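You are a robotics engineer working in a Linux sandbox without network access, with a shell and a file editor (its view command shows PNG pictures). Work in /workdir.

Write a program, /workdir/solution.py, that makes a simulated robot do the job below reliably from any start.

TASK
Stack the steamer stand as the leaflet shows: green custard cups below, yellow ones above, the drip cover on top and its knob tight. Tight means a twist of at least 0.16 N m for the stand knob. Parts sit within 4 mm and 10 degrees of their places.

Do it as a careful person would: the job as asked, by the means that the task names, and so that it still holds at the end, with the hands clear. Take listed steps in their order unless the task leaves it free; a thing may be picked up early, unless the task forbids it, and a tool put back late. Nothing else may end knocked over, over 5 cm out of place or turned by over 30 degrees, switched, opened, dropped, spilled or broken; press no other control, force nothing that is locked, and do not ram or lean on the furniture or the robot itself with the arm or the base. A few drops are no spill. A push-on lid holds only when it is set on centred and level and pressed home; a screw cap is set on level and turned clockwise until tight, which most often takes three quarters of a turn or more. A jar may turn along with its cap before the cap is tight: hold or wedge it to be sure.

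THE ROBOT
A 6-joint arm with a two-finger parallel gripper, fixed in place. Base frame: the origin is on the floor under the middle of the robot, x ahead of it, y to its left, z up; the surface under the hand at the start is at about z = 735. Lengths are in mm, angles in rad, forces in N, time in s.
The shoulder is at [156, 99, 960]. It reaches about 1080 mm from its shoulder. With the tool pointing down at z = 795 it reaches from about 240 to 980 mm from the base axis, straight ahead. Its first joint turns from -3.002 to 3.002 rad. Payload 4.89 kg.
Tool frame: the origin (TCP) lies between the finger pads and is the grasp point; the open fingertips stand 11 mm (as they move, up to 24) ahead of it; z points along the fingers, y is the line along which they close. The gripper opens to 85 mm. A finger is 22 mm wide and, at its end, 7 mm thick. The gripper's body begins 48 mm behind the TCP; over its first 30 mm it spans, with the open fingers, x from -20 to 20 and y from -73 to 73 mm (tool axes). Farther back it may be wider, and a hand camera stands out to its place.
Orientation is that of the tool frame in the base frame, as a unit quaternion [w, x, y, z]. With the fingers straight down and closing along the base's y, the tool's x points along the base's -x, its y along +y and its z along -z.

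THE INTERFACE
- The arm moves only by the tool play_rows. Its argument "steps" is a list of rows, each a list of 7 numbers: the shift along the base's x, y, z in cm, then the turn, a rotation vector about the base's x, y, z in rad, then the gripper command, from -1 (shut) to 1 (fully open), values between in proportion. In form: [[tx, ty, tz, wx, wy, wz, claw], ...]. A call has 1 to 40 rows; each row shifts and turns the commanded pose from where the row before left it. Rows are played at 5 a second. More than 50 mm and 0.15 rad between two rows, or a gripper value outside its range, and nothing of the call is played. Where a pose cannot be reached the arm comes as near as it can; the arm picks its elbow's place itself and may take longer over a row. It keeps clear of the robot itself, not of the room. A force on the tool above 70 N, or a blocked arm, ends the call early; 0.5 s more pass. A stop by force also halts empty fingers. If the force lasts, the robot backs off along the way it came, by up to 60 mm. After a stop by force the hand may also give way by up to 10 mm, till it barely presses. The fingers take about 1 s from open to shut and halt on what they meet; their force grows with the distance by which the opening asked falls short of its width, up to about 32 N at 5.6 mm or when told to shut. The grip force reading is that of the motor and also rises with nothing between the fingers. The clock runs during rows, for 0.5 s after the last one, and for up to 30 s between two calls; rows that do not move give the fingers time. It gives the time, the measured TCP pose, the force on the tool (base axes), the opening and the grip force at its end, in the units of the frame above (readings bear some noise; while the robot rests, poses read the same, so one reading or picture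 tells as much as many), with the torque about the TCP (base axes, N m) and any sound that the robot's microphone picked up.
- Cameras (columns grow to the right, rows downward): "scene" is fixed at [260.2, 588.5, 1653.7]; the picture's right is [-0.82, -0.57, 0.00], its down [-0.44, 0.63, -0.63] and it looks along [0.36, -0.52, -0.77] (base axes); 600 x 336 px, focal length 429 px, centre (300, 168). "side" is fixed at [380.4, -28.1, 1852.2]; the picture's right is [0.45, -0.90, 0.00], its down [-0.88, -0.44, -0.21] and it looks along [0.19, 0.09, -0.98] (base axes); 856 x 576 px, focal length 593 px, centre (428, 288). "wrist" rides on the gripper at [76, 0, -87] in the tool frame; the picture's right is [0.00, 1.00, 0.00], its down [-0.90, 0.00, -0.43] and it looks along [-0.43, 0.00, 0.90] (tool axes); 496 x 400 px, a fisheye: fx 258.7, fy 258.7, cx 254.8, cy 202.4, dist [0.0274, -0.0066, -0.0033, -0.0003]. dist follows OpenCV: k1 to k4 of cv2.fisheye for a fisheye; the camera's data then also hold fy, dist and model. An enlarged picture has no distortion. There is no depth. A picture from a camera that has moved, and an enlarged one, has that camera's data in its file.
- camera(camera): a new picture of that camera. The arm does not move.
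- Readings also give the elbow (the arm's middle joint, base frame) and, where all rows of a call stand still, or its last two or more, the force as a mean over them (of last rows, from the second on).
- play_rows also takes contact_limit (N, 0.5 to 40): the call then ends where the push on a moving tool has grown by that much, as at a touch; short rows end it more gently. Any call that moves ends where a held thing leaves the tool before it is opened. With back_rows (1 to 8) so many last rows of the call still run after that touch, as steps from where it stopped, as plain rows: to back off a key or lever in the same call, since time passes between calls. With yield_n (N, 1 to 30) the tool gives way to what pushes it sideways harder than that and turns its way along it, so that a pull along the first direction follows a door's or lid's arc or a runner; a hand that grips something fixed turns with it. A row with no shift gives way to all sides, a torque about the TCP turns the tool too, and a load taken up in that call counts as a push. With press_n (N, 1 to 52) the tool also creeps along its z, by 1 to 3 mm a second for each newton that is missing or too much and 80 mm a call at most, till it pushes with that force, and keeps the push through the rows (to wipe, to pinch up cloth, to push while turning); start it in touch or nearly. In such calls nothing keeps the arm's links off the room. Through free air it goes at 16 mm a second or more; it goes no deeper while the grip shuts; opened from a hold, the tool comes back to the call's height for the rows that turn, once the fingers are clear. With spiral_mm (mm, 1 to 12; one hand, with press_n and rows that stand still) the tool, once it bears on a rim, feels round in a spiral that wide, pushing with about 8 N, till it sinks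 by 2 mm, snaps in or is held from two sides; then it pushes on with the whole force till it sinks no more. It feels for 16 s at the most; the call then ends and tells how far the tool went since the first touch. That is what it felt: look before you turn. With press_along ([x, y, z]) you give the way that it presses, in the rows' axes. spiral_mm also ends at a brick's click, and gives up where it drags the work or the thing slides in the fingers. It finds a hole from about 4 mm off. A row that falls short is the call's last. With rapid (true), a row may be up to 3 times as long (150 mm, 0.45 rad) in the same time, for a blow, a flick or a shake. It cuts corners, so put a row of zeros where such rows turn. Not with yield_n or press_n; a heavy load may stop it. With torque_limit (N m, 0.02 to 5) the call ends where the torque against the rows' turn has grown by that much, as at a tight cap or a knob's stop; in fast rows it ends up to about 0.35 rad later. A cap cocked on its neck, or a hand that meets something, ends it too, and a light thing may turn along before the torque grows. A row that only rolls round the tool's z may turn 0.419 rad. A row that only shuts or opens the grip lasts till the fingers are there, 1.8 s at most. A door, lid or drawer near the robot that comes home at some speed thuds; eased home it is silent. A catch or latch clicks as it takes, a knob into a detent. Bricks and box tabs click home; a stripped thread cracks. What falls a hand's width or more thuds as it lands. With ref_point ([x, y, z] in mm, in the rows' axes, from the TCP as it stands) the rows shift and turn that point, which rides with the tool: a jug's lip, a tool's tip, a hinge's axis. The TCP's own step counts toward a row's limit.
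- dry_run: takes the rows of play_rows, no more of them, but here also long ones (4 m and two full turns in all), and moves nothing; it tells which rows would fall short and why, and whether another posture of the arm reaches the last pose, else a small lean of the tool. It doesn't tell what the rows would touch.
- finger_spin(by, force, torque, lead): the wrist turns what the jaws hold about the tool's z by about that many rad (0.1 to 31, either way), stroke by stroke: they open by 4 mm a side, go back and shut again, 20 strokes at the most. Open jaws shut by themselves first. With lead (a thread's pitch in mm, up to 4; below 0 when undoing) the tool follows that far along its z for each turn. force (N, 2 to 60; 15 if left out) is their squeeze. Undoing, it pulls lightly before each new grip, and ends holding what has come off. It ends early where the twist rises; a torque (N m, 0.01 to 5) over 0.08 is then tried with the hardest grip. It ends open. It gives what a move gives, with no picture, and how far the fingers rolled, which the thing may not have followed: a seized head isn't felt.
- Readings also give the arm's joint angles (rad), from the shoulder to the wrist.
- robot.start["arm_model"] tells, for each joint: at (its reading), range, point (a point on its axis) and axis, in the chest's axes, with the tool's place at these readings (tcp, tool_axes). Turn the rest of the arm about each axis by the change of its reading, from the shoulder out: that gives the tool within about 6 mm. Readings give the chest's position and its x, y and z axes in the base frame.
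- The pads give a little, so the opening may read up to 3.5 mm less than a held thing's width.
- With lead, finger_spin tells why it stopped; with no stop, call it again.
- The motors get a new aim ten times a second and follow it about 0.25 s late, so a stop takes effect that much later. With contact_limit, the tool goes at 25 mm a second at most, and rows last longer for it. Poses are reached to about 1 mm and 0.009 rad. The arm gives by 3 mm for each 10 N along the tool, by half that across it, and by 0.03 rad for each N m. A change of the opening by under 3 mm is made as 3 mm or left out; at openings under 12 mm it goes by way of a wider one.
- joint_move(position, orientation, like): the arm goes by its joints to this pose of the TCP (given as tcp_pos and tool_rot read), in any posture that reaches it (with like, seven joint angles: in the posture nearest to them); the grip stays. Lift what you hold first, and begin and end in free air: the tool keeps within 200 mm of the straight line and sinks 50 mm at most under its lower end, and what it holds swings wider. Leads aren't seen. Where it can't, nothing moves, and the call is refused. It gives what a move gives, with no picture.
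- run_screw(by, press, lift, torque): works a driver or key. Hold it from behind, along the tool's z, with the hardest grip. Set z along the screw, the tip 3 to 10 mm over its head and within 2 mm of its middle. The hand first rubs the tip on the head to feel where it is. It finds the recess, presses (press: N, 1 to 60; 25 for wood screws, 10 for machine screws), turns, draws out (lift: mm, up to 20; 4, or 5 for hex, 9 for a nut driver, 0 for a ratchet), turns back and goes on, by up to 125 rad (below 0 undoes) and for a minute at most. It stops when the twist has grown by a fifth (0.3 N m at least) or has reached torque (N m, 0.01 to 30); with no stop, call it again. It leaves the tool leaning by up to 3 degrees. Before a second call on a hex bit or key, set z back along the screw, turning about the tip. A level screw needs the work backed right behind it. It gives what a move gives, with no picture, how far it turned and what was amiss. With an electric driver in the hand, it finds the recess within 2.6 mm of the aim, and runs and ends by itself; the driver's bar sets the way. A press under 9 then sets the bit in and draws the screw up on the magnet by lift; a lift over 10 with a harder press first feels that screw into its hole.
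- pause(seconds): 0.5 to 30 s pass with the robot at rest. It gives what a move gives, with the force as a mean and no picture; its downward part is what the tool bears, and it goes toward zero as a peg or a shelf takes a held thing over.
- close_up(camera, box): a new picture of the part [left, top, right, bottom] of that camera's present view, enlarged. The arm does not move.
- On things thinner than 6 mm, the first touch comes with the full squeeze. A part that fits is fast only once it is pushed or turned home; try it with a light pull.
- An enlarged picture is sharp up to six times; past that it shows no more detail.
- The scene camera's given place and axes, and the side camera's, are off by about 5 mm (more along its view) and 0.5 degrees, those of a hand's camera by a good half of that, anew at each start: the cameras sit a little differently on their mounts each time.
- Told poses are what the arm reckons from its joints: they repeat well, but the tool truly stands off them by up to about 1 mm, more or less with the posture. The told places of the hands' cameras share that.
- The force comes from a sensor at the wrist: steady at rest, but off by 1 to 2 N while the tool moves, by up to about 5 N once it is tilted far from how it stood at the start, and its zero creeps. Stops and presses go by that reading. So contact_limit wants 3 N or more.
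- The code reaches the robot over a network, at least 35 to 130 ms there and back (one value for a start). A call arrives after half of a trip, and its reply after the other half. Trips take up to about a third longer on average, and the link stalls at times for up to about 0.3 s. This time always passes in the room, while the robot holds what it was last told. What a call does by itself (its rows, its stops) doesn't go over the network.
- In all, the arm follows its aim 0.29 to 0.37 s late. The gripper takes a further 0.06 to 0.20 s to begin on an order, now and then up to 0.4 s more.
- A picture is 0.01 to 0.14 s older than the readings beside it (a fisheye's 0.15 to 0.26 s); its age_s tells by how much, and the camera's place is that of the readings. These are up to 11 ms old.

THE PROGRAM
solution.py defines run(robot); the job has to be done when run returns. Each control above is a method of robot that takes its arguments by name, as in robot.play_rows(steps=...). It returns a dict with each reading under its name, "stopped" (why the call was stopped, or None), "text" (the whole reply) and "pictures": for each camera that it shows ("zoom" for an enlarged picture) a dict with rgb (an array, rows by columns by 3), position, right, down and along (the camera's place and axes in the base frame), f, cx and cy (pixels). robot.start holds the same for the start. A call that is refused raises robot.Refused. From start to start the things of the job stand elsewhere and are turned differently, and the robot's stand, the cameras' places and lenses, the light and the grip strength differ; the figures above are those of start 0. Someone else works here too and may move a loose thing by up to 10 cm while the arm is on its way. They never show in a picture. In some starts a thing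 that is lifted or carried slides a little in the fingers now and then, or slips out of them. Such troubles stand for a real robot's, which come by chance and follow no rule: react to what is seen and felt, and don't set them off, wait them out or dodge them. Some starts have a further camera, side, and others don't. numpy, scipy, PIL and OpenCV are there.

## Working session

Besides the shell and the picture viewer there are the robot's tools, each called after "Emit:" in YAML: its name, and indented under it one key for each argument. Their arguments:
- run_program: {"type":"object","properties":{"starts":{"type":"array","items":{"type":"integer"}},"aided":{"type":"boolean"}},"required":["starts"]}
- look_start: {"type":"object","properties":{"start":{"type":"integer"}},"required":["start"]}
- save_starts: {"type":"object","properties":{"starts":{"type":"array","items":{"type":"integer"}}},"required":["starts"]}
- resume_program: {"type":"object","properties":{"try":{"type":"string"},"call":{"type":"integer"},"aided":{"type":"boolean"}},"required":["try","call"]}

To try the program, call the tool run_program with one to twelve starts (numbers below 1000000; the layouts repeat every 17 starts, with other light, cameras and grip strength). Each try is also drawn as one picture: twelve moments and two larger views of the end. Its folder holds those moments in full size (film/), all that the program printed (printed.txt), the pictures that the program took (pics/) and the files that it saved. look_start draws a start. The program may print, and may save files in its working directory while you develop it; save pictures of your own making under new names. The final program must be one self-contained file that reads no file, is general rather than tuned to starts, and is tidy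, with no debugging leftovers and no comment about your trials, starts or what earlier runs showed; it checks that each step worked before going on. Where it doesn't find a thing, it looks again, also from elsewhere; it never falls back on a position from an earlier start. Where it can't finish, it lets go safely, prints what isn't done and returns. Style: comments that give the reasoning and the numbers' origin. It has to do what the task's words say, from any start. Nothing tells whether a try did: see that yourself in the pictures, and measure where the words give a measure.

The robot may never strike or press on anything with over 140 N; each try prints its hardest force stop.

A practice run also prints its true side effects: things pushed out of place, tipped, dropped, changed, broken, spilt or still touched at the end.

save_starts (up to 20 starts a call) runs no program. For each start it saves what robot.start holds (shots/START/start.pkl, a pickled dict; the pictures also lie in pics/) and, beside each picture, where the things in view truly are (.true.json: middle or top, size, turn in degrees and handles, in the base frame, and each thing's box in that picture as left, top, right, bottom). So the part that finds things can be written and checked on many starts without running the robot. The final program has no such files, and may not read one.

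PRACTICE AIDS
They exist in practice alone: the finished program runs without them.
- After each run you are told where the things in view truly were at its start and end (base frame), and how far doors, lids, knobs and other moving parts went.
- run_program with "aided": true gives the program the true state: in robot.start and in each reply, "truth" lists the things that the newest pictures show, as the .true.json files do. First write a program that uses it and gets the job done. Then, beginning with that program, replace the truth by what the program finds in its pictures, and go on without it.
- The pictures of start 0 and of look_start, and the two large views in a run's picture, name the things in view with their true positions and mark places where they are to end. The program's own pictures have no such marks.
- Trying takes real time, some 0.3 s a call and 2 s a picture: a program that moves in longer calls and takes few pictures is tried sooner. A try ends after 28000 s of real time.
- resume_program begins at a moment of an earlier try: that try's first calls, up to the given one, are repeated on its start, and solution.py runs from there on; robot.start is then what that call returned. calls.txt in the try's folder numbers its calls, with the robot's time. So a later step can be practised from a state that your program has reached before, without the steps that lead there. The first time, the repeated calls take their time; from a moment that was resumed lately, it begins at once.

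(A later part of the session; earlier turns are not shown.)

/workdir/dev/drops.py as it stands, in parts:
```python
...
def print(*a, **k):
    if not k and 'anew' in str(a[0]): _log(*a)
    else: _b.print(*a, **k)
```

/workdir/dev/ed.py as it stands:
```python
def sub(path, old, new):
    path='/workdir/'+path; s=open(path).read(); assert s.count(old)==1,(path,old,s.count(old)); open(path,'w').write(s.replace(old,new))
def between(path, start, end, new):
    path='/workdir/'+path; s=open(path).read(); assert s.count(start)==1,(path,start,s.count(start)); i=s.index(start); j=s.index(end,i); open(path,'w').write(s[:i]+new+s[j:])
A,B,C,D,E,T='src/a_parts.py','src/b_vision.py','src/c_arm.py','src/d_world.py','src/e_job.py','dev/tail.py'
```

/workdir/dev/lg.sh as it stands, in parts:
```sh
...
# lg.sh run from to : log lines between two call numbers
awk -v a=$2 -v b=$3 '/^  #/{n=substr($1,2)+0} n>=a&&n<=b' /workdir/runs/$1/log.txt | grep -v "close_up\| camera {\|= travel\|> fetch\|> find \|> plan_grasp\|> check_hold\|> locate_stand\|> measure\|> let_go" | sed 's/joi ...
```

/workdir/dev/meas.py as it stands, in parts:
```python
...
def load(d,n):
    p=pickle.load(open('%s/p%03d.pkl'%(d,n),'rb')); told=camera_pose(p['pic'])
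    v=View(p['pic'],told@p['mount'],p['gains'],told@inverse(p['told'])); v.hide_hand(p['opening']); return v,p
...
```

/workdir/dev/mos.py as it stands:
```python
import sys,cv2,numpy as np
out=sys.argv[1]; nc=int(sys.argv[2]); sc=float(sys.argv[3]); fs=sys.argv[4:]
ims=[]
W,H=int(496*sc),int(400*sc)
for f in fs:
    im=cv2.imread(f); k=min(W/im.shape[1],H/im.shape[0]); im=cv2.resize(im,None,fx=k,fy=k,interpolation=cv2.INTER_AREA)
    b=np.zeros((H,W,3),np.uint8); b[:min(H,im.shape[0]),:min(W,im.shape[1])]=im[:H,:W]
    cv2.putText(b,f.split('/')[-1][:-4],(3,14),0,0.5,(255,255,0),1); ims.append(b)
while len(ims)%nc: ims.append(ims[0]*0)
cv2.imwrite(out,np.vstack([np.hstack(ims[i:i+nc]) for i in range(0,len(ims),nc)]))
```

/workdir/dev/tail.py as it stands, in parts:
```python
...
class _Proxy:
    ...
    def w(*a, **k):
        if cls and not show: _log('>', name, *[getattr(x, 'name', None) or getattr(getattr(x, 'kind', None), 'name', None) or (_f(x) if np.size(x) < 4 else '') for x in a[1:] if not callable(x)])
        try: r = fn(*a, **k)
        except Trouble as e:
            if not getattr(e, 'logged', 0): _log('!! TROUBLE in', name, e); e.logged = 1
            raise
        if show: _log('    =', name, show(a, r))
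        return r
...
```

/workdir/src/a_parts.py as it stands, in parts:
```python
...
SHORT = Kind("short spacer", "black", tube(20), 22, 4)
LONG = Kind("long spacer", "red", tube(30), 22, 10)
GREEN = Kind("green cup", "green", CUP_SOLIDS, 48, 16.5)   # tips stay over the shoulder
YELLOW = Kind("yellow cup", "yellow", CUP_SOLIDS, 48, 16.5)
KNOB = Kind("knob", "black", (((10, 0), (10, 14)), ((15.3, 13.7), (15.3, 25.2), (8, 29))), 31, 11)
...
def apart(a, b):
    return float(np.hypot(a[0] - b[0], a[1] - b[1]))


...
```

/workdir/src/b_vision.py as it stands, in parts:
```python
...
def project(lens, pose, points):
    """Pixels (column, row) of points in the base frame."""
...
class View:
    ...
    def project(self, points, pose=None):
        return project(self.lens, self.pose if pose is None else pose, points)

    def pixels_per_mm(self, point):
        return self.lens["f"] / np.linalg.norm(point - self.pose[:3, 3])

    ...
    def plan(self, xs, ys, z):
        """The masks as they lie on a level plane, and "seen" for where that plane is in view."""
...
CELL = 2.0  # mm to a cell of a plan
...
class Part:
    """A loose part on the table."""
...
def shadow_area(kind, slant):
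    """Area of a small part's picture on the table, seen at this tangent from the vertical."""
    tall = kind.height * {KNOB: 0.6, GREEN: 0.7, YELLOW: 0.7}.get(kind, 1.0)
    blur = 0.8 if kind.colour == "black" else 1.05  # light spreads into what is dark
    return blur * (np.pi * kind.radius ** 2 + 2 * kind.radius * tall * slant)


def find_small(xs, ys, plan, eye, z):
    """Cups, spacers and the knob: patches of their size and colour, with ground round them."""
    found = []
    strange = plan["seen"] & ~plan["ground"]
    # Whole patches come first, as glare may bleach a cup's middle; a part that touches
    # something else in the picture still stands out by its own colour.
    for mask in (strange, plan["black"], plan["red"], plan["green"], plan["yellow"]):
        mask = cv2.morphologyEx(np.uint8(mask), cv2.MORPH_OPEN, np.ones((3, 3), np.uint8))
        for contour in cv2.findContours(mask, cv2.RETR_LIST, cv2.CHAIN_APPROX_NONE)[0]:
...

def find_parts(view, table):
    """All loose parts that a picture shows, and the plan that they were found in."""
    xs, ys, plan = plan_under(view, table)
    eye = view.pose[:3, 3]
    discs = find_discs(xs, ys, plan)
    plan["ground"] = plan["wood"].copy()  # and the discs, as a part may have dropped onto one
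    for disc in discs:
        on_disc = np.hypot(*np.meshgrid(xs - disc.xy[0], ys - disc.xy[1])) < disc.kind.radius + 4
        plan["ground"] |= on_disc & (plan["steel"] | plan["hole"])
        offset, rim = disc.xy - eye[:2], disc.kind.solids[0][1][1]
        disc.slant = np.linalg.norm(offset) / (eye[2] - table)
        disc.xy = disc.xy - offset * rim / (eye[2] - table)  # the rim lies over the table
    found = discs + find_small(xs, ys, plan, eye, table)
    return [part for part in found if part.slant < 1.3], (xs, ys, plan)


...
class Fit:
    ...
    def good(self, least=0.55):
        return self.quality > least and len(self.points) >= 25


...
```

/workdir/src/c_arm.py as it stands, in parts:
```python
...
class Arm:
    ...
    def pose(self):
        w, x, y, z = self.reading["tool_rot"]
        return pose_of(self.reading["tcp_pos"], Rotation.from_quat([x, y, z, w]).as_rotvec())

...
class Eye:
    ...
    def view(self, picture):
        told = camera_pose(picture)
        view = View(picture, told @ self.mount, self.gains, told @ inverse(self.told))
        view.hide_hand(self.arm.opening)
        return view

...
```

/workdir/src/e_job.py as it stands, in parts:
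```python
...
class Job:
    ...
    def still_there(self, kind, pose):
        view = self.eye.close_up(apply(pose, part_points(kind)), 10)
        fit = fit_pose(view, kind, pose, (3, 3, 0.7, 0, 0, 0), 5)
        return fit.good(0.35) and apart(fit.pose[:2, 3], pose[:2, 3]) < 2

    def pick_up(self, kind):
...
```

Emit:
run_program:
  starts: [8,9,10,11,12,13,14,15]
  aided: true

```text
start 8: the program ran to its end; ended at 1171 s after 624 calls; force stops 0; side effects: none; picture: runs/015_start8/film.png
truly, at the start (base frame, mm): steamer stand foot middle [465.0, 525.0, 810.0], turned -45.0 degrees; short spacer middle [551.0, 337.0, 745.0], turned 92.0 degrees; cup tier middle [259.0, 395.0, 744.0], turned 19.0 degrees; green custard cup middle [319.0, 870.0, 750.0], turned -174.0 degrees; green custard cup middle [148.0, 567.0, 750.0], turned -41.0 degrees; green custard cup middle [649.0, 101.0, 750.0], turned 80.0 degrees; green custard cup middle [623.0, 255.0, 750.0], turned -76.0 degrees; long spacer middle [401.0, 145.0, 750.0], turned -25.0 degrees; cup tier middle [407.0, 717.0, 744.0], turned 134.0 degrees; yellow custard cup middle [231.0, 663.0, 750.0], turned -145.0 degrees; yellow custard cup middle [99.0, 664.0, 750.0], turned -58.0 degrees; yellow custard cup middle [380.0, 261.0, 750.0], turned -83.0 degrees; yellow custard cup middle [707.0, 169.0, 750.0], turned -93.0 degrees; short spacer middle [610.0, 564.0, 745.0], turned -6.0 degrees; drip cover middle [646.0, 417.0, 750.0], turned -46.0 degrees; stand knob middle [837.0, 253.0, 749.0], turned 83.0 degrees
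truly, at the end (base frame, mm): steamer stand foot middle [465.0, 525.0, 810.0], turned -45.0 degrees; short spacer middle [465.0, 525.0, 845.0], turned 108.0 degrees; cup tier middle [465.0, 525.0, 826.0], turned 45.0 degrees; green custard cup middle [465.0, 575.0, 773.0], turned 20.0 degrees; green custard cup middle [416.0, 525.0, 773.0], turned -118.0 degrees; green custard cup middle [465.0, 475.0, 773.0], turned 162.0 degrees; green custard cup middle [515.0, 526.0, 773.0], turned 73.0 degrees; long spacer middle [466.0, 525.0, 802.0], turned 8.0 degrees; cup tier middle [465.0, 525.0, 778.0], turned 135.0 degrees; yellow custard cup middle [465.0, 475.0, 821.0], turned 24.0 degrees; yellow custard cup middle [515.0, 526.0, 821.0], turned 36.0 degrees; yellow custard cup middle [415.0, 525.0, 821.0], turned -126.0 degrees; yellow custard cup middle [465.0, 576.0, 821.0], turned 162.0 degrees; short spacer middle [466.0, 526.0, 759.0], turned 5.0 degrees; drip cover middle [466.0, 525.0, 859.0], turned -30.0 degrees; stand knob middle [465.0, 525.0, 889.0], turned 78.0 degrees
The stand is stacked and its knob is tight.

start 9: the program ran to its end; ended at 482 s after 250 calls; force stops 0; side effects: none; picture: runs/015_start9/film.png
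truly, at the start (base frame, mm): steamer stand foot middle [556.0, 570.0, 810.0], turned -48.0 degrees; short spacer middle [615.0, 359.0, 745.0], turned -10.0 degrees; cup tier middle [313.0, 618.0, 744.0], turned -45.0 degrees; green custard cup middle [338.0, 793.0, 750.0], turned -96.0 degrees; green custard cup middle [269.0, 406.0, 750.0], turned -179.0 degrees; green custard cup middle [578.0, 293.0, 750.0], turned -5.0 degrees; green custard cup middle [728.0, 279.0, 750.0], turned 119.0 degrees; long spacer middle [721.0, 174.0, 750.0], turned 30.0 degrees; cup tier middle [463.0, 725.0, 744.0], turned -45.0 degrees; yellow custard cup middle [237.0, 774.0, 750.0], turned -43.0 degrees; yellow custard cup middle [389.0, 885.0, 750.0], turned -179.0 degrees; yellow custard cup middle [413.0, 480.0, 750.0], turned 54.0 degrees; yellow custard cup middle [645.0, 207.0, 750.0], turned 173.0 degrees; short spacer middle [387.0, 396.0, 745.0], turned 158.0 degrees; drip cover middle [718.0, 475.0, 750.0], turned -48.0 degrees; stand knob middle [466.0, 335.0, 749.0], turned -173.0 degrees
truly, at the end (base frame, mm): 
Gave up, as the green cup isn't as it was seen. Not done: setting the green cup, setting the long spacer, setting the cup tier, setting the yellow cup, setting the yellow cup, setting the yellow cup, setting the yellow cup, setting the short spacer, setting the drip cover, setting the knob, tightening the knob.

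start 10: the program ran to its end; ended at 681 s after 328 calls; force stops 0; side effects: custard green0 broken; picture: runs/015_start10/film.png
truly, at the start (base frame, mm): steamer stand foot middle [586.0, 432.0, 810.0], turned -45.0 degrees; short spacer middle [901.0, 327.0, 745.0], turned -159.0 degrees; cup tier middle [302.0, 369.0, 744.0], turned 72.0 degrees; green custard cup middle [354.0, 580.0, 750.0], turned -26.0 degrees; green custard cup middle [300.0, 773.0, 750.0], turned 78.0 degrees; green custard cup middle [908.0, 146.0, 750.0], turned 46.0 degrees; green custard cup middle [581.0, 133.0, 750.0], turned -63.0 degrees; long spacer middle [438.0, 268.0, 750.0], turned 27.0 degrees; cup tier middle [556.0, 660.0, 744.0], turned 55.0 degrees; yellow custard cup middle [463.0, 537.0, 750.0], turned -60.0 degrees; yellow custard cup middle [229.0, 520.0, 750.0], turned -114.0 degrees; yellow custard cup middle [582.0, 255.0, 750.0], turned 101.0 degrees; yellow custard cup middle [965.0, 358.0, 750.0], turned -101.0 degrees; short spacer middle [830.0, 156.0, 745.0], turned 94.0 degrees; drip cover middle [783.0, 378.0, 750.0], turned -47.0 degrees; stand knob middle [774.0, 180.0, 749.0], turned -60.0 degrees
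truly, at the end (base frame, mm): 
Gave up, as the green cup isn't between the fingers. Not done: setting the green cup, setting the green cup, setting the long spacer, setting the cup tier, setting the yellow cup, setting the yellow cup, setting the yellow cup, setting the yellow cup, setting the short spacer, setting the drip cover, setting the knob, tightening the knob.

start 11: the program ran to its end; ended at 1295 s after 623 calls; force stops 0; side effects: none; picture: runs/015_start11/film.png
truly, at the start (base frame, mm): steamer stand foot middle [450.0, -171.0, 810.0], turned 162.0 degrees; short spacer middle [855.0, -124.0, 745.0], turned 111.0 degrees; cup tier middle [425.0, 53.0, 744.0], turned 127.0 degrees; green custard cup middle [605.0, 230.0, 750.0], turned -124.0 degrees; green custard cup middle [861.0, 223.0, 750.0], turned 53.0 degrees; green custard cup middle [538.0, -331.0, 750.0], turned 4.0 degrees; green custard cup middle [479.0, -534.0, 750.0], turned -179.0 degrees; long spacer middle [429.0, -290.0, 750.0], turned -177.0 degrees; cup tier middle [714.0, 41.0, 744.0], turned 162.0 degrees; yellow custard cup middle [517.0, 316.0, 750.0], turned -23.0 degrees; yellow custard cup middle [522.0, 231.0, 750.0], turned -119.0 degrees; yellow custard cup middle [616.0, -390.0, 750.0], turned -2.0 degrees; yellow custard cup middle [828.0, -351.0, 750.0], turned -144.0 degrees; short spacer middle [716.0, -326.0, 745.0], turned 108.0 degrees; drip cover middle [702.0, -179.0, 750.0], turned -180.0 degrees; stand knob middle [550.0, -538.0, 749.0], turned 15.0 degrees
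truly, at the end (base frame, mm): steamer stand foot middle [450.0, -171.0, 810.0], turned 162.0 degrees; short spacer middle [450.0, -171.0, 845.0], turned 94.0 degrees; cup tier middle [450.0, -171.0, 778.0], turned 72.0 degrees; green custard cup middle [428.0, -126.0, 773.0], turned 152.0 degrees; green custard cup middle [494.0, -148.0, 773.0], turned -127.0 degrees; green custard cup middle [473.0, -215.0, 773.0], turned 157.0 degrees; green custard cup middle [406.0, -194.0, 773.0], turned -125.0 degrees; long spacer middle [450.0, -171.0, 802.0], turned -126.0 degrees; cup tier middle [450.0, -171.0, 826.0], turned 162.0 degrees; yellow custard cup middle [406.0, -194.0, 821.0], turned -28.0 degrees; yellow custard cup middle [495.0, -147.0, 821.0], turned 65.0 degrees; yellow custard cup middle [472.0, -215.0, 821.0], turned 147.0 degrees; yellow custard cup middle [428.0, -126.0, 821.0], turned 176.0 degrees; short spacer middle [451.0, -171.0, 759.0], turned 82.0 degrees; drip cover middle [450.0, -171.0, 859.0], turned 172.0 degrees; stand knob middle [450.0, -171.0, 889.0], turned -17.0 degrees
The stand is stacked and its knob is tight.

start 12: the program ran to its end; ended at 628 s after 314 calls; force stops 0; side effects: none; picture: runs/015_start12/film.png
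truly, at the start (base frame, mm): steamer stand foot middle [700.0, 458.0, 810.0], turned 35.0 degrees; short spacer middle [711.0, 610.0, 745.0], turned 73.0 degrees; cup tier middle [358.0, 386.0, 744.0], turned -138.0 degrees; green custard cup middle [268.0, 520.0, 750.0], turned -156.0 degrees; green custard cup middle [339.0, 711.0, 750.0], turned 38.0 degrees; green custard cup middle [492.0, 339.0, 750.0], turned -46.0 degrees; green custard cup middle [561.0, 216.0, 750.0], turned 124.0 degrees; long spacer middle [929.0, 175.0, 750.0], turned 33.0 degrees; cup tier middle [520.0, 640.0, 744.0], turned -52.0 degrees; yellow custard cup middle [403.0, 528.0, 750.0], turned -134.0 degrees; yellow custard cup middle [469.0, 501.0, 750.0], turned -139.0 degrees; yellow custard cup middle [597.0, 374.0, 750.0], turned -150.0 degrees; yellow custard cup middle [873.0, 69.0, 750.0], turned 172.0 degrees; short spacer middle [729.0, 176.0, 745.0], turned 94.0 degrees; drip cover middle [991.0, 322.0, 750.0], turned -171.0 degrees; stand knob middle [616.0, 270.0, 749.0], turned 109.0 degrees
truly, at the end (base frame, mm): 
Gave up, as the green cup isn't between the fingers. Not done: setting the green cup, setting the green cup, setting the long spacer, setting the cup tier, setting the yellow cup, setting the yellow cup, setting the yellow cup, setting the yellow cup, setting the short spacer, setting the drip cover, setting the knob, tightening the knob.

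start 13: the program ran to its end; ended at 615 s after 282 calls; force stops 0; side effects: none; picture: runs/015_start13/film.png
truly, at the start (base frame, mm): steamer stand foot middle [440.0, -405.0, 810.0], turned 106.0 degrees; short spacer middle [659.0, -724.0, 745.0], turned 141.0 degrees; cup tier middle [500.0, -207.0, 744.0], turned -93.0 degrees; green custard cup middle [743.0, -127.0, 750.0], turned -155.0 degrees; green custard cup middle [819.0, 34.0, 750.0], turned -9.0 degrees; green custard cup middle [556.0, -771.0, 750.0], turned 133.0 degrees; green custard cup middle [500.0, -575.0, 750.0], turned 108.0 degrees; long spacer middle [620.0, -373.0, 750.0], turned 130.0 degrees; cup tier middle [765.0, -299.0, 744.0], turned 96.0 degrees; yellow custard cup middle [652.0, 45.0, 750.0], turned 171.0 degrees; yellow custard cup middle [516.0, -51.0, 750.0], turned 7.0 degrees; yellow custard cup middle [799.0, -562.0, 750.0], turned 6.0 degrees; yellow custard cup middle [751.0, -471.0, 750.0], turned 76.0 degrees; short spacer middle [349.0, -720.0, 745.0], turned 106.0 degrees; drip cover middle [666.0, -602.0, 750.0], turned 86.0 degrees; stand knob middle [532.0, -683.0, 749.0], turned -93.0 degrees
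truly, at the end (base frame, mm): 
Gave up, as the green cup isn't between the fingers. Not done: setting the green cup, setting the green cup, setting the long spacer, setting the cup tier, setting the yellow cup, setting the yellow cup, setting the yellow cup, setting the yellow cup, setting the short spacer, setting the drip cover, setting the knob, tightening the knob.

start 14: the program ran to its end; ended at 667 s after 299 calls; force stops 0; side effects: none; picture: runs/015_start14/film.png
truly, at the start (base frame, mm): steamer stand foot middle [489.0, 364.0, 810.0], turned -133.0 degrees; short spacer middle [524.0, 77.0, 745.0], turned 136.0 degrees; cup tier middle [368.0, 490.0, 744.0], turned -46.0 degrees; green custard cup middle [250.0, 641.0, 750.0], turned -48.0 degrees; green custard cup middle [373.0, 248.0, 750.0], turned -91.0 degrees; green custard cup middle [880.0, 188.0, 750.0], turned -133.0 degrees; green custard cup middle [416.0, 167.0, 750.0], turned 95.0 degrees; long spacer middle [610.0, 511.0, 750.0], turned -149.0 degrees; cup tier middle [470.0, 651.0, 744.0], turned -50.0 degrees; yellow custard cup middle [183.0, 576.0, 750.0], turned 25.0 degrees; yellow custard cup middle [433.0, 853.0, 750.0], turned 127.0 degrees; yellow custard cup middle [541.0, 198.0, 750.0], turned 173.0 degrees; yellow custard cup middle [653.0, 234.0, 750.0], turned 101.0 degrees; short spacer middle [575.0, 464.0, 745.0], turned 135.0 degrees; drip cover middle [715.0, 395.0, 750.0], turned -52.0 degrees; stand knob middle [776.0, 154.0, 749.0], turned -40.0 degrees
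truly, at the end (base frame, mm): 
Gave up, as the green cup isn't between the fingers. Not done: setting the green cup, setting the green cup, setting the long spacer, setting the cup tier, setting the yellow cup, setting the yellow cup, setting the yellow cup, setting the yellow cup, setting the short spacer, setting the drip cover, setting the knob, tightening the knob.

start 15: the program ran to its end; ended at 1213 s after 644 calls; force stops 0; side effects: none; picture: runs/015_start15/film.png
truly, at the start (base frame, mm): steamer stand foot middle [636.0, -3.0, 810.0], turned -92.0 degrees; short spacer middle [696.0, -308.0, 745.0], turned 133.0 degrees; cup tier middle [392.0, 104.0, 744.0], turned -121.0 degrees; green custard cup middle [520.0, 374.0, 750.0], turned -150.0 degrees; green custard cup middle [608.0, 125.0, 750.0], turned 62.0 degrees; green custard cup middle [686.0, -401.0, 750.0], turned -46.0 degrees; green custard cup middle [377.0, -278.0, 750.0], turned -133.0 degrees; long spacer middle [596.0, -362.0, 750.0], turned -2.0 degrees; cup tier middle [747.0, 193.0, 744.0], turned 176.0 degrees; yellow custard cup middle [850.0, 360.0, 750.0], turned 36.0 degrees; yellow custard cup middle [767.0, 32.0, 750.0], turned 73.0 degrees; yellow custard cup middle [487.0, -81.0, 750.0], turned 118.0 degrees; yellow custard cup middle [848.0, -409.0, 750.0], turned 47.0 degrees; short spacer middle [921.0, -231.0, 745.0], turned 32.0 degrees; drip cover middle [687.0, -181.0, 750.0], turned -97.0 degrees; stand knob middle [534.0, -329.0, 749.0], turned -141.0 degrees
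truly, at the end (base frame, mm): steamer stand foot middle [636.0, -3.0, 810.0], turned -92.0 degrees; short spacer middle [637.0, -3.0, 759.0], turned 9.0 degrees; cup tier middle [636.0, -3.0, 826.0], turned -92.0 degrees; green custard cup middle [672.0, 31.0, 773.0], turned 35.0 degrees; green custard cup middle [670.0, -39.0, 773.0], turned -92.0 degrees; green custard cup middle [601.0, 34.0, 773.0], turned -54.0 degrees; green custard cup middle [599.0, -37.0, 773.0], turned -40.0 degrees; long spacer middle [636.0, -3.0, 802.0], turned 75.0 degrees; cup tier middle [636.0, -3.0, 778.0], turned 178.0 degrees; yellow custard cup middle [599.0, -36.0, 821.0], turned 164.0 degrees; yellow custard cup middle [669.0, -39.0, 821.0], turned -158.0 degrees; yellow custard cup middle [602.0, 34.0, 821.0], turned 88.0 degrees; yellow custard cup middle [672.0, 31.0, 821.0], turned -65.0 degrees; short spacer middle [637.0, -3.0, 845.0], turned -16.0 degrees; drip cover middle [637.0, -3.0, 859.0], turned -81.0 degrees; stand knob middle [636.0, -3.0, 889.0], turned -141.0 degrees
The stand is stacked and its knob is tight.
```

```bash
cd /workdir; for s in 9 10 12 13 14; do echo "--- $s"; grep -n -E '^!!|FALLEN|Traceback|heard' runs/015_start$s/log.txt | sed 's/d_tool.*TRUE/TRUE/; s/, /,/g; s/play_rows.*heard/heard/' | cut -c1-170 | head -14; done
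```

```text
--- 9
164:!! DROPPED cup tier lean 0.0 way
165:!! TROUBLE in fetch drop
300:!! TROUBLE in pick_up a move fell short (stopped in row 5: the held thing left the tool; the commanded pose is now the measured one)
394:!! DROPPED green cup lean 0.4 way
395:!! TROUBLE in fetch drop
524:!! TROUBLE in measure the green cup isn't as it was seen
550:!! TROUBLE in measure the green cup isn't as it was seen
576:!! TROUBLE in measure the green cup isn't as it was seen
602:!! TROUBLE in measure the green cup isn't as it was seen
628:!! TROUBLE in measure the green cup isn't as it was seen
654:!! TROUBLE in measure the green cup isn't as it was seen
--- 10
148:!! DROPPED short spacer lean -0.1 way
149:!! TROUBLE in fetch drop
240:!! DROPPED cup tier lean 0.0 way
241:!! TROUBLE in fetch drop
330:  #140 heard: crash
331:!! DROPPED green cup lean 0.1 onto cup tier
332:!! TROUBLE in fetch drop
426:!! DROPPED green cup lean -0.3 way
427:!! TROUBLE in fetch drop
455:    fit FALLEN green cup q=1.00 n=74 [735.2,173.5,749.9] yaw -14.0 tilt 180.0 TRUE stand knob [774.0,180.0,749.0] yaw -60.0 tilt 0 z [735.0,764.0]
466:!! TROUBLE in pick_up the green cup isn't between the fingers
594:    fit FALLEN green cup q=1.00 n=74 [735.2,173.3,750.2] yaw -17.4 tilt 180.0 TRUE stand knob [774.0,180.0,749.0] yaw -60.0 tilt 0 z [735.0,764.0]
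605:!! TROUBLE in pick_up the green cup isn't between the fingers
631:    fit FALLEN green cup q=1.00 n=74 [735.2,173.4,750.4] yaw -42.2 tilt 180.0 TRUE stand knob [774.0,180.0,749.0] yaw -60.0 tilt 0 z [735.0,764.0]
--- 12
148:!! DROPPED short spacer lean 0.2 onto cup tier
149:!! TROUBLE in fetch drop
274:!! DROPPED cup tier lean 0.0 way
275:!! TROUBLE in fetch drop
365:!! DROPPED green cup lean 0.4 way
366:!! TROUBLE in fetch drop
394:    fit FALLEN green cup q=1.00 n=74 [510.7,401.7,749.1] yaw 1.4 tilt 180.0 TRUE green custar [511.0,402.0,750.0] yaw 63.0 tilt 180 z [735.0,765.0]
405:!! TROUBLE in pick_up the green cup isn't between the fingers
497:!! DROPPED green cup lean 0.2 way
498:!! TROUBLE in fetch drop
526:    fit FALLEN green cup q=1.00 n=74 [289.3,527.9,749.3] yaw 0.6 tilt 180.0 TRUE green custar [359.0,511.0,819.0] yaw -158.0 tilt 12 z [797.0,841.0]
537:!! TROUBLE in pick_up the green cup isn't between the fingers
616:    fit FALLEN green cup q=1.00 n=73 [510.5,401.6,749.2] yaw 1.5 tilt 180.0 TRUE green custar [511.0,402.0,750.0] yaw 63.0 tilt 180 z [735.0,765.0]
627:!! TROUBLE in pick_up the green cup isn't between the fingers
--- 13
114:!! DROPPED short spacer lean -0.5 way
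115:!! TROUBLE in fetch drop
192:!! TROUBLE in measure the cup tier isn't as it was seen
280:!! DROPPED green cup lean -0.3 way
281:!! TROUBLE in fetch drop
321:!! TROUBLE in travel a move fell short (stopped in row 14: the held thing left the tool; the commanded pose is now the measured one)
351:    fit FALLEN green cup q=1.00 n=73 [514.7,-531.1,750.1] yaw -4.0 tilt 180.0 TRUE green custar [421.0,-589.0,805.0] yaw -68.0 tilt 1 z [790.0,821.0]
362:!! TROUBLE in pick_up the green cup isn't between the fingers
541:!! DROPPED green cup lean -0.5 way
542:!! TROUBLE in fetch drop
570:    fit FALLEN green cup q=1.00 n=73 [696.1,15.2,749.8] yaw -2.5 tilt 180.0 TRUE yellow custa [652.0,45.0,750.0] yaw 171.0 tilt 0 z [735.0,765.0]
581:!! TROUBLE in pick_up the green cup isn't between the fingers
607:    fit FALLEN green cup q=0.99 n=72 [696.3,15.3,749.9] yaw 2.2 tilt 180.0 TRUE yellow custa [652.0,45.0,750.0] yaw 171.0 tilt 0 z [735.0,765.0]
618:!! TROUBLE in pick_up the green cup isn't between the fingers
--- 14
114:!! DROPPED short spacer lean -0.3 onto cup tier
115:!! TROUBLE in fetch drop
143:    fit FALLEN short spacer q=1.00 n=120 [584.6,487.2,746.4] yaw 43.8 tilt 89.4 TRUE short spacer [585.0,488.0,746.0] yaw -45.0 tilt 90 z [732.0,760.0]
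182:    fit FALLEN short spacer q=1.00 n=120 [548.7,530.5,745.1] yaw 47.4 tilt 90.9 TRUE short spacer [549.0,531.0,746.0] yaw -42.0 tilt 90 z [732.0,759.0]
221:!! TROUBLE in measure the short spacer isn't as it was seen
311:!! DROPPED cup tier lean 0.0 way
312:!! TROUBLE in fetch drop
454:!! DROPPED green cup lean -0.2 way
455:!! TROUBLE in fetch drop
483:    fit FALLEN green cup q=1.00 n=73 [343.5,245.2,749.3] yaw -2.5 tilt 180.0 TRUE green custar [344.0,246.0,750.0] yaw 76.0 tilt 180 z [735.0,765.0]
494:!! TROUBLE in pick_up the green cup isn't between the fingers
586:!! DROPPED green cup lean 0.0 onto drip cover
587:!! TROUBLE in fetch drop
615:    fit FALLEN green cup q=1.00 n=72 [592.7,453.3,749.2] yaw -1.1 tilt 180.0 TRUE long spacer [610.0,511.0,750.0] yaw -149.0 tilt 0 z [735.0,765.0]
```

```bash
cd /workdir && f() { grep -v "camera {\|= travel\|> fetch\|> find \|> plan_grasp\|> check_hold\|> locate_stand\|> measure\|> let_go\|view_of" | sed 's/play_rows //; s/the force on the tool changed by as much.*//; s/, /,/g' | cut -c1-200; }; sed -n '394,405p' runs/015_start12/log.txt | f; echo; sed -n '514,524p' runs/015_start9/log.txt | f; echo;  sed -n '312,322p' runs/015_start13/log.txt | f; sed -n '188,192p' runs/015_start13/log.txt | f; sed -n '195,221p' runs/015_start14/log.txt | f
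```

```text
    fit FALLEN green cup q=1.00 n=74 [510.7,401.7,749.1] yaw 1.4 tilt 180.0 d_tool [-1.5,0.1,-29.4] [-115.0,138.5,0.4] TRUE green custar [511.0,402.0,750.0] yaw 63.0 tilt 180 z [735.0,765.0]
    = plan_grasp ([596.38,0.74,760.81,-0.51,0.5],'later',-0.89)
  #165 14  t=333 [470.7,401.5,815.9] F [-1.1,-0.8,0.6] M [0.1,-0.11,0.08] op 62.3 0.1 j6 0.597 (4s) 
  #166 4  t=334 [480.2,401.6,797.9] F [-1.5,-1.3,0.3] M [0.12,-0.17,0.13] op 62.3 0.0 j6 0.585 (1s) 
  #167 9 {'contact_limit': 5.0} t=337 [500.3,402.0,760.8] F [-1.0,-0.6,0.6] M [0.07,-0.12,0.08] op 62.3 0.1 j6 0.572 (2s) 
> still_there green cup 
  #168 close_up {'camera': 'wrist','box': [182,179,326,323]}
    fit still_there green cup q=0.75 n=57 [516.1,401.6,763.1] yaw 1.4 tilt 180.0 d_tool [-4.3,-0.1,3.5] [0.0,-0.0,-0.0] TRUE green custar [511.0,402.0,750.0] yaw 63.0 tilt 180 z [735.0,765.0]
  #169 5  t=339 [471.2,401.4,816.0] F [-1.2,-1.2,-0.1] M [0.14,-0.17,0.09] op 62.3 0.0 j6 0.604 (1s) 
!! TROUBLE in pick_up the green cup isn't between the fingers

    = take_in 9: ct(313,617) dc(719,476) *gc(372,880) k(467,334) ls(722,174) ss(390,396) yc(648,207) yc(410,481) *yc(235,775)
    = plan_grasp ([927.77,1.23,775.05,0.2,0.3],'later',0.3)
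  #212 2  t=411 [359.3,803.1,940.3] F [-0.1,0.0,0.1] M [-0.01,-0.01,0.01] op 61.5 0.0 j6 -0.208 (1s) 
  #213 10  t=414 [365.4,857.9,829.9] F [0.1,0.7,0.6] M [-0.13,0.02,0.0] op 61.5 0.1 j6 -0.213 (2s) 
  #214 close_up {'camera': 'wrist','box': [189,132,311,254]}
    fit fit_standing green cup q=0.02 n=2 [372.3,882.1,734.8] yaw 0.0 tilt 0.0 d_tool [-1.7,0.5,0.6] [-0.0,0.0,-0.0] TRUE yellow custa [389.0,885.0,750.0] yaw -179.0 tilt 0 z [735.0,765.0]
    fit fit_standing yellow cup q=0.02 n=3 [376.4,883.2,734.8] yaw -0.0 tilt 0.0 d_tool [-3.8,-3.2,1.1] [-0.0,0.0,0.0] TRUE yellow custa [389.0,885.0,750.0] yaw -179.0 tilt 0 z [735.0,765.0]
!! TROUBLE in measure the green cup isn't as it was seen

  #125 close_up {'camera': 'wrist','box': [182,171,326,315]}
    fit still_there green cup q=0.81 n=102 [421.4,-589.3,734.7] yaw -0.0 tilt 0.0 d_tool [0.1,0.2,0.7] [0.0,-0.0,0.0] TRUE green custar [421.0,-589.0,750.0] yaw -67.0 tilt 0 z [735.0,765.0]
  #126 2  t=254 [421.1,-588.6,773.2] F [0.1,0.2,0.7] M [-0.02,0.0,0.01] op 47.6 20.5 j6 -0.206 (2s) 
  #127 7  t=256 [420.9,-589.5,828.4] F [0.2,-0.2,-1.0] M [0.04,0.02,-0.01] op 47.6 20.4 j6 -0.201 (2s) 
  #128 close_up {'camera': 'wrist','box': [182,170,326,314]}
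    fit check_hold green cup q=0.95 n=92 [421.3,-590.2,790.6] yaw -0.5 tilt 0.6 d_tool [-0.5,-0.1,-0.3] [0.0,-0.0,0.0] TRUE green custar [421.0,-589.0,805.0] yaw -68.0 tilt 1 z [790.0,821.0]
> set_cup 23.0
  #129 40  t=260 [454.7,-521.1,896.8] F [-0.1,0.1,-0.1] M [0.02,-0.03,0.0] op 39.3 0.1 j6 1.026 (4s) stopped in row 14: the held thing left the tool; the commanded pose is now the measured one
!! TROUBLE in travel a move fell short (stopped in row 14: the held thing left the tool; the commanded pose is now the measured one)
Beginning the step anew,as a move fell short (stopped in row 14: the held thing left the tool; the commanded pose is now the measured one).
  #78 close_up {'camera': 'wrist','box': [123,48,383,308]}
    fit fit_standing cup tier q=0.04 n=12 [497.7,-205.5,735.0] yaw 89.8 tilt 0.0 d_tool [2.7,0.7,0.3] [-0.0,-0.0,-3.3] TRUE cup tier [500.0,-207.0,744.0] yaw -93.0 tilt 0 z [735.0,753.0]
!! TROUBLE in measure the cup tier isn't as it was seen
  #82 close_up {'camera': 'wrist','box': [200,194,296,290]}
    fit check_hold short spacer q=0.92 n=73 [541.6,522.9,800.8] yaw 47.0 tilt 90.8 d_tool [0.1,0.1,-1.0] [0.0,-0.0,0.0] TRUE short spacer [549.0,531.0,801.0] yaw -43.0 tilt 90 z [787.0,814.0]
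> set_aside -0.9
  #83 20  t=201 [537.5,547.5,816.4] F [-1.4,-1.0,-0.2] M [0.04,-0.15,0.14] op 21.3 20.6 j6 -0.744 (5s) 
  #84 4  t=202 [536.8,546.3,780.7] F [-1.7,-0.4,0.0] M [0.0,-0.16,0.17] op 21.3 20.3 j6 -0.737 (2s) 
  #85 10 {'contact_limit': 4} t=205 [537.6,547.6,761.3] F [-1.4,-0.9,0.4] M [-0.02,-0.18,0.18] op 21.3 20.1 j6 -0.728 (2s) stopped in row 10: 
  #86 2  t=206 [537.6,547.6,761.4] F [-1.5,-1.0,-0.6] M [-0.02,-0.17,0.18] op 35.6 0.0 j6 -0.728 (1s) 
  #87 8  t=208 [519.2,611.7,815.4] F [-1.4,-0.9,-0.4] M [0.02,-0.16,0.15] op 35.6 0.1 j6 -0.67 (1s) 
> pick_up short spacer
  #88 19  t=213 [521.3,508.4,941.2] F [0.0,0.2,-0.3] M [-0.04,0.0,-0.02] op 35.6 0.0 j6 -0.202 (2s) 
    = take_in 15: *ct(368,492) *ct(471,650) *dc(713,393) gc(415,167) gc(884,187) gc(372,245) *gc(247,644) k(774,153) *ls(610,510) ss(522,76) *ss(542,532) yc(438,855) yc(544,193) yc(183,580) *yc(652,23
    = plan_grasp ([717.51,0.83,762.9,0.2,0.0],'later',0.0)
  #90 2  t=214 [521.3,508.4,941.1] F [-0.4,0.3,-0.3] M [-0.07,-0.05,-0.03] op 35.6 0.1 j6 -0.202 (1s) 
  #91 11  t=218 [541.9,531.6,817.2] F [-0.1,0.0,0.1] M [-0.02,-0.01,-0.02] op 35.6 0.2 j6 -0.197 (2s) 
  #92 close_up {'camera': 'wrist','box': [204,156,296,248]}
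    fit fit_standing short spacer q=0.00 n=0 [541.8,531.9,734.7] yaw -0.0 tilt 0.0 d_tool [0.0,0.0,0.0] [0.0,0.0,0.0] TRUE long spacer [610.0,511.0,750.0] yaw -149.0 tilt 0 z [735.0,765.0]
    fit fit_standing knob q=0.00 n=0 [541.8,531.9,734.7] yaw -0.0 tilt 0.0 d_tool [0.0,0.0,0.0] [0.0,0.0,0.0] TRUE long spacer [610.0,511.0,750.0] yaw -149.0 tilt 0 z [735.0,765.0]
!! TROUBLE in measure the short spacer isn't as it was seen
```

```bash
cd /workdir && python3 dev/mos.py v/m.png 3 0.9 runs/015_start12/f168.jpg runs/015_start9/f214.jpg runs/015_start10/f$(grep -A60 "heard: crash" runs/015_start10/log.txt | grep -m1 -o "#[0-9]* close_up" | tr -dc 0-9).jpg; sed -n '143,182p' runs/015_start14/log.txt | grep "plan_grasp (\|set_aside\|fit "| cut -c1-150
```

```text
    fit FALLEN short spacer q=1.00 n=120 [584.6, 487.2, 746.4] yaw 43.8 tilt 89.4 d_tool [10.0, -0.6, -11.7] [-40.4, 82.5, -41.1] TRUE short spacer [5
    = plan_grasp ([717.59, 0.75, 764.54, 0.2, -0.1], 'later', -0.1)
    fit still_there short spacer q=0.99 n=119 [577.5, 480.5, 744.9] yaw 43.8 tilt 89.4 d_tool [-0.4, 0.1, 1.4] [0.0, 0.0, -0.0] TRUE short spacer [585
    fit check_hold short spacer q=1.00 n=64 [577.2, 479.9, 799.7] yaw 43.3 tilt 89.2 d_tool [-0.4, 0.0, 1.0] [-0.0, -0.0, 0.0] TRUE short spacer [585.
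> set_aside -0.1
    = plan_grasp ([720.64, 0.83, 762.9, 0.2, 0.0], 'later', 0.0)
    fit fit_standing short spacer q=0.39 n=47 [548.9, 530.7, 734.4] yaw 0.0 tilt 0.0 d_tool [-0.8, 0.1, 0.3] [-0.0, -0.0, -0.0] TRUE short spacer [549
    fit fit_standing knob q=0.23 n=28 [543.7, 525.1, 734.0] yaw 0.0 tilt 0.0 d_tool [6.9, 0.2, 0.8] [0.0, -0.0, -0.0] TRUE short spacer [549.0, 531.0,
    fit FALLEN short spacer q=1.00 n=120 [548.7, 530.5, 745.1] yaw 47.4 tilt 90.9 d_tool [9.5, 0.3, -10.5] [-32.3, 86.5, -30.5] TRUE short spacer [549
```

View /workdir/v/m.png

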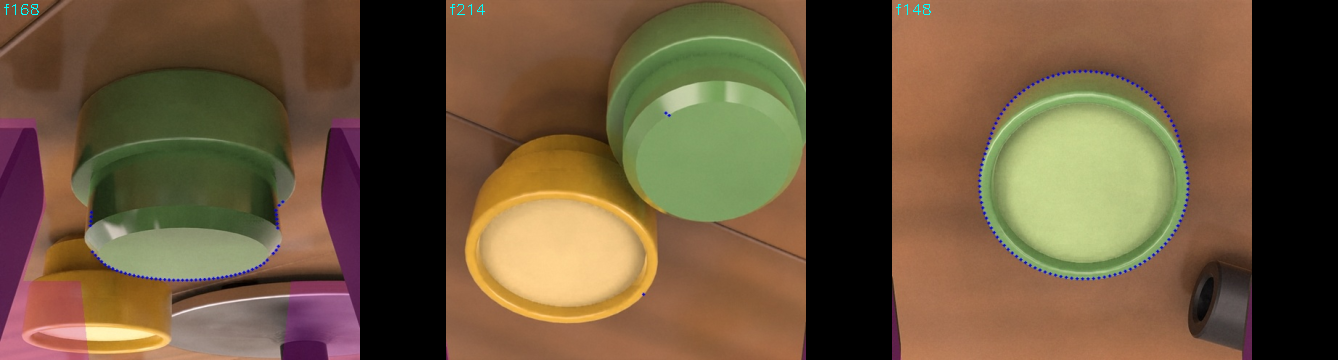

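```bash
cd /workdir && cp src/b_vision.py /tmp/b_old.py && python3 - <<'E'
exec(open('dev/ed.py').read())
between(B,'def find_small(','def find_parts(','''def patches_of(mask):
    """The convex hulls of a mask's patches. One that may be two cups comes also as halves."""
    mask = cv2.morphologyEx(np.uint8(mask), cv2.MORPH_OPEN, np.ones((3, 3), np.uint8))
    for contour in cv2.findContours(mask, cv2.RETR_LIST, cv2.CHAIN_APPROX_NONE)[0]:
        hull = cv2.convexHull(contour)
        cups = cv2.contourArea(hull) * CELL ** 2 / (np.pi * GREEN.radius ** 2)
        if 0.08 < cups < 4:
            patch = cv2.fillConvexPoly(np.zeros_like(mask), hull, 1) > 0
            yield patch
            if cups > 1.9:
                cells = np.argwhere(patch) - np.argwhere(patch).mean(0)
                half = patch.copy()
                half[patch] = cells @ np.linalg.svd(cells, full_matrices=False)[2][0] > 0
                yield from (half, patch & ~half)


def kinds_by_colour(plan, patch):
    part = {name: plan[name][patch].mean() for name in ("black", "red", "green", "yellow")}
    if part["red"] > 0.3:
        return [LONG]
    if part["black"] > 0.5:
        return [SHORT, KNOB]
    if part["green"] + part["yellow"] > 0.1:
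        return [GREEN if part["green"] > 0.03 else YELLOW]
    return []


def find_small(xs, ys, plan, eye, z):
    """Cups, spacers and the knob: patches of their size and colour, with ground round them."""
    guesses, found = [], []
    strange = plan["seen"] & ~plan["ground"]
    # Whole patches are preferred, as glare may bleach a cup's middle; a part that touches
    # something else in the picture still stands out by its own colour.
    for mask in (strange, plan["black"], plan["red"], plan["green"], plan["yellow"]):
        for patch in patches_of(mask):
            near, far = (cv2.dilate(np.uint8(patch), np.ones((n, n), np.uint8)) > 0 for n in (5, 11))
            if (plan["seen"][near].mean() < 0.97 or strange[patch].mean() < 0.75
                    or plan["ground"][far & ~near].mean() < 0.55):
                continue
            rows, columns = np.nonzero(patch)
            offset = np.array([xs[columns].mean(), ys[rows].mean()]) - eye[:2]
            slant = np.linalg.norm(offset) / (eye[2] - z)
            for kind in kinds_by_colour(plan, patch):
                shrink = 1 - 0.6 * kind.height / (eye[2] - z)
                misfit = abs(np.log(len(rows) * (CELL * shrink) ** 2 / shadow_area(kind, slant)))
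                if misfit < (0.5 if kind.colour == "black" else 0.75):  # it may have fallen over
                    guesses.append((misfit + 0.2 * (mask is not strange),
                                    Part(kind, eye[:2] + offset * shrink, slant=slant)))
    for _, part in sorted(guesses, key=lambda guess: guess[0]):
        if all(apart(part.xy, other.xy) > other.kind.radius + 6 for other in found):
            found.append(part)
    return found


''')
sub(E,'''        return fit.good(0.35) and apart(fit.pose[:2, 3], pose[:2, 3]) < 2
''','''        pixels = view.project([pose[:3, 3], fit.pose[:3, 3]])
        return fit.good(0.35) and apart(*pixels) < 3.5 * view.pixels_per_mm(pose[:3, 3])
''')
E
cat > dev/widecmp.py <<'E'
# compare find_parts with an older version on saved wide pictures
import sys; exec(open('/workdir/dev/meas.py').read().split('def one(')[0])
OLD={}; exec(open('/workdir/src/a_parts.py').read()+open('/tmp/b_old.py').read(),OLD)
def cases(runs):
    for run in runs:
      for d in sorted(glob.glob('/workdir/runs/%s_start*'%run)):
        for l in open(d+'/log.txt'):
            m=re.match(r'  #(\d+) camera',l)
            if m: yield d,int(m.group(1))
def one(c):
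    v,p=load(*c); a=OLD['find_parts'](v,735.)[0]; b=find_parts(v,735.)[0]
    only=lambda A,B:[(''.join(w[0] for w in f.kind.name.split()),*np.round(f.xy).astype(int).tolist(),round(float(f.slant),1)) for f in A if not any(g.kind.name==f.kind.name and apart(f.xy,g.xy)<5 for g in B)]
    return c,only(a,b),only(b,a)
if __name__=='__main__':
    C=list(cases(sys.argv[2:]))[::int(sys.argv[1])]; R=[r for r in Pool(2).map(one,C,8) if r[1] or r[2]]; print(len(C),'pictures',len(R),'differ')
    for c,a,b in R[:45]: print(c[0][-11:],c[1],'old',a,'new',b)
E
time python3 dev/widecmp.py 2 010 015
```

```text
454 pictures 22 differ
/010_start6 78 old [] new [('gc', 736, -430, 1.3)]
/010_start7 4 old [] new [('gc', 83, 728, 1.2)]
015_start10 193 old [('gc', 746, 167, 0.5)] new [('k', 773, 154, 0.6), ('gc', 729, 174, 0.5)]
015_start10 217 old [('gc', 744, 166, 0.7)] new [('gc', 727, 172, 0.6)]
015_start10 229 old [('gc', 747, 167, 0.4)] new [('gc', 731, 174, 0.4), ('k', 772, 156, 0.5)]
015_start10 237 old [('gc', 747, 169, 0.9)] new [('gc', 734, 181, 0.8), ('k', 769, 158, 0.9)]
015_start10 249 old [('gc', 746, 167, 0.5)] new [('gc', 729, 174, 0.5)]
015_start10 261 old [('gc', 746, 167, 0.5)] new [('gc', 729, 175, 0.5)]
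015_start10 273 old [('gc', 745, 169, 0.5)] new [('gc', 728, 179, 0.5)]
015_start10 285 old [('gc', 747, 167, 0.4)] new [('k', 773, 154, 0.5), ('gc', 730, 174, 0.3)]
015_start10 297 old [('gc', 747, 167, 0.4)] new [('gc', 730, 174, 0.3), ('k', 773, 154, 0.5)]
015_start10 308 old [('gc', 747, 167, 0.4)] new [('gc', 730, 174, 0.3), ('k', 772, 155, 0.5)]
015_start10 319 old [('gc', 747, 167, 0.4)] new [('gc', 730, 174, 0.3), ('k', 773, 154, 0.5)]
015_start12 16 old [] new [('yc', 460, 506, 0.7)]
015_start12 33 old [] new [('yc', 405, 528, 0.9), ('yc', 461, 504, 0.7)]
/015_start8 113 old [] new [('ss', 551, 338, 0.4)]
/015_start9 197 old [('gc', 392, 897, 0.9)] new [('yc', 392, 896, 0.9)]
/015_start9 216 old [('gc', 372, 881, 0.5)] new [('yc', 393, 893, 0.5), ('gc', 352, 868, 0.4)]
/015_start9 223 old [('gc', 372, 881, 0.5)] new [('yc', 392, 893, 0.5), ('gc', 352, 868, 0.4)]
/015_start9 230 old [('gc', 372, 881, 0.5)] new [('yc', 392, 893, 0.5), ('gc', 352, 868, 0.4)]
/015_start9 237 old [('gc', 372, 881, 0.5)] new [('yc', 393, 893, 0.5), ('gc', 352, 868, 0.4)]
/015_start9 244 old [('gc', 372, 881, 0.5)] new [('yc', 393, 893, 0.5), ('gc', 352, 868, 0.4)]
real	1m50.644s
user	3m33.228s
sys	0m6.115s
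```

```bash
cd /workdir && ls && wc -l src/*.py && cat dev/build.sh dev/bd.sh && ls runs | tail -20
```

```text
dev
pics
runs
shots
solution.py
src
src_008
src_013
start0
v
  214 src/a_parts.py
  498 src/b_vision.py
  159 src/c_arm.py
   89 src/d_world.py
  633 src/e_job.py
 1593 total
#!/bin/sh
cd /workdir; cat src/[a-z]_*.py > solution.py
[ "$1" = final ] || cat dev/tail.py >> solution.py
python3 -c "import ast;ast.parse(open('/workdir/solution.py').read())" && wc -l solution.py
#!/bin/sh
# build with emulated drops: bd.sh seed tumble
cd /workdir; dev/build.sh; echo "SEED=$1; TUMBLE=$2; ONTO=${3:-0}; SHARE={'knob':1,'short spacer':0.6,'long spacer':0.8,'green cup':0.5,'yellow cup':0.3,'cup tier':0.5,'drip cover':0.6}" >> solution.py; cat dev/drops.py >> solution.py
012_start5
012_start6
012_start7
013_start0
013_start1
013_start2
013_start3
013_start4
013_start5
013_start6
013_start7
014_start0
015_start10
015_start11
015_start12
015_start13
015_start14
015_start15
015_start8
015_start9
```

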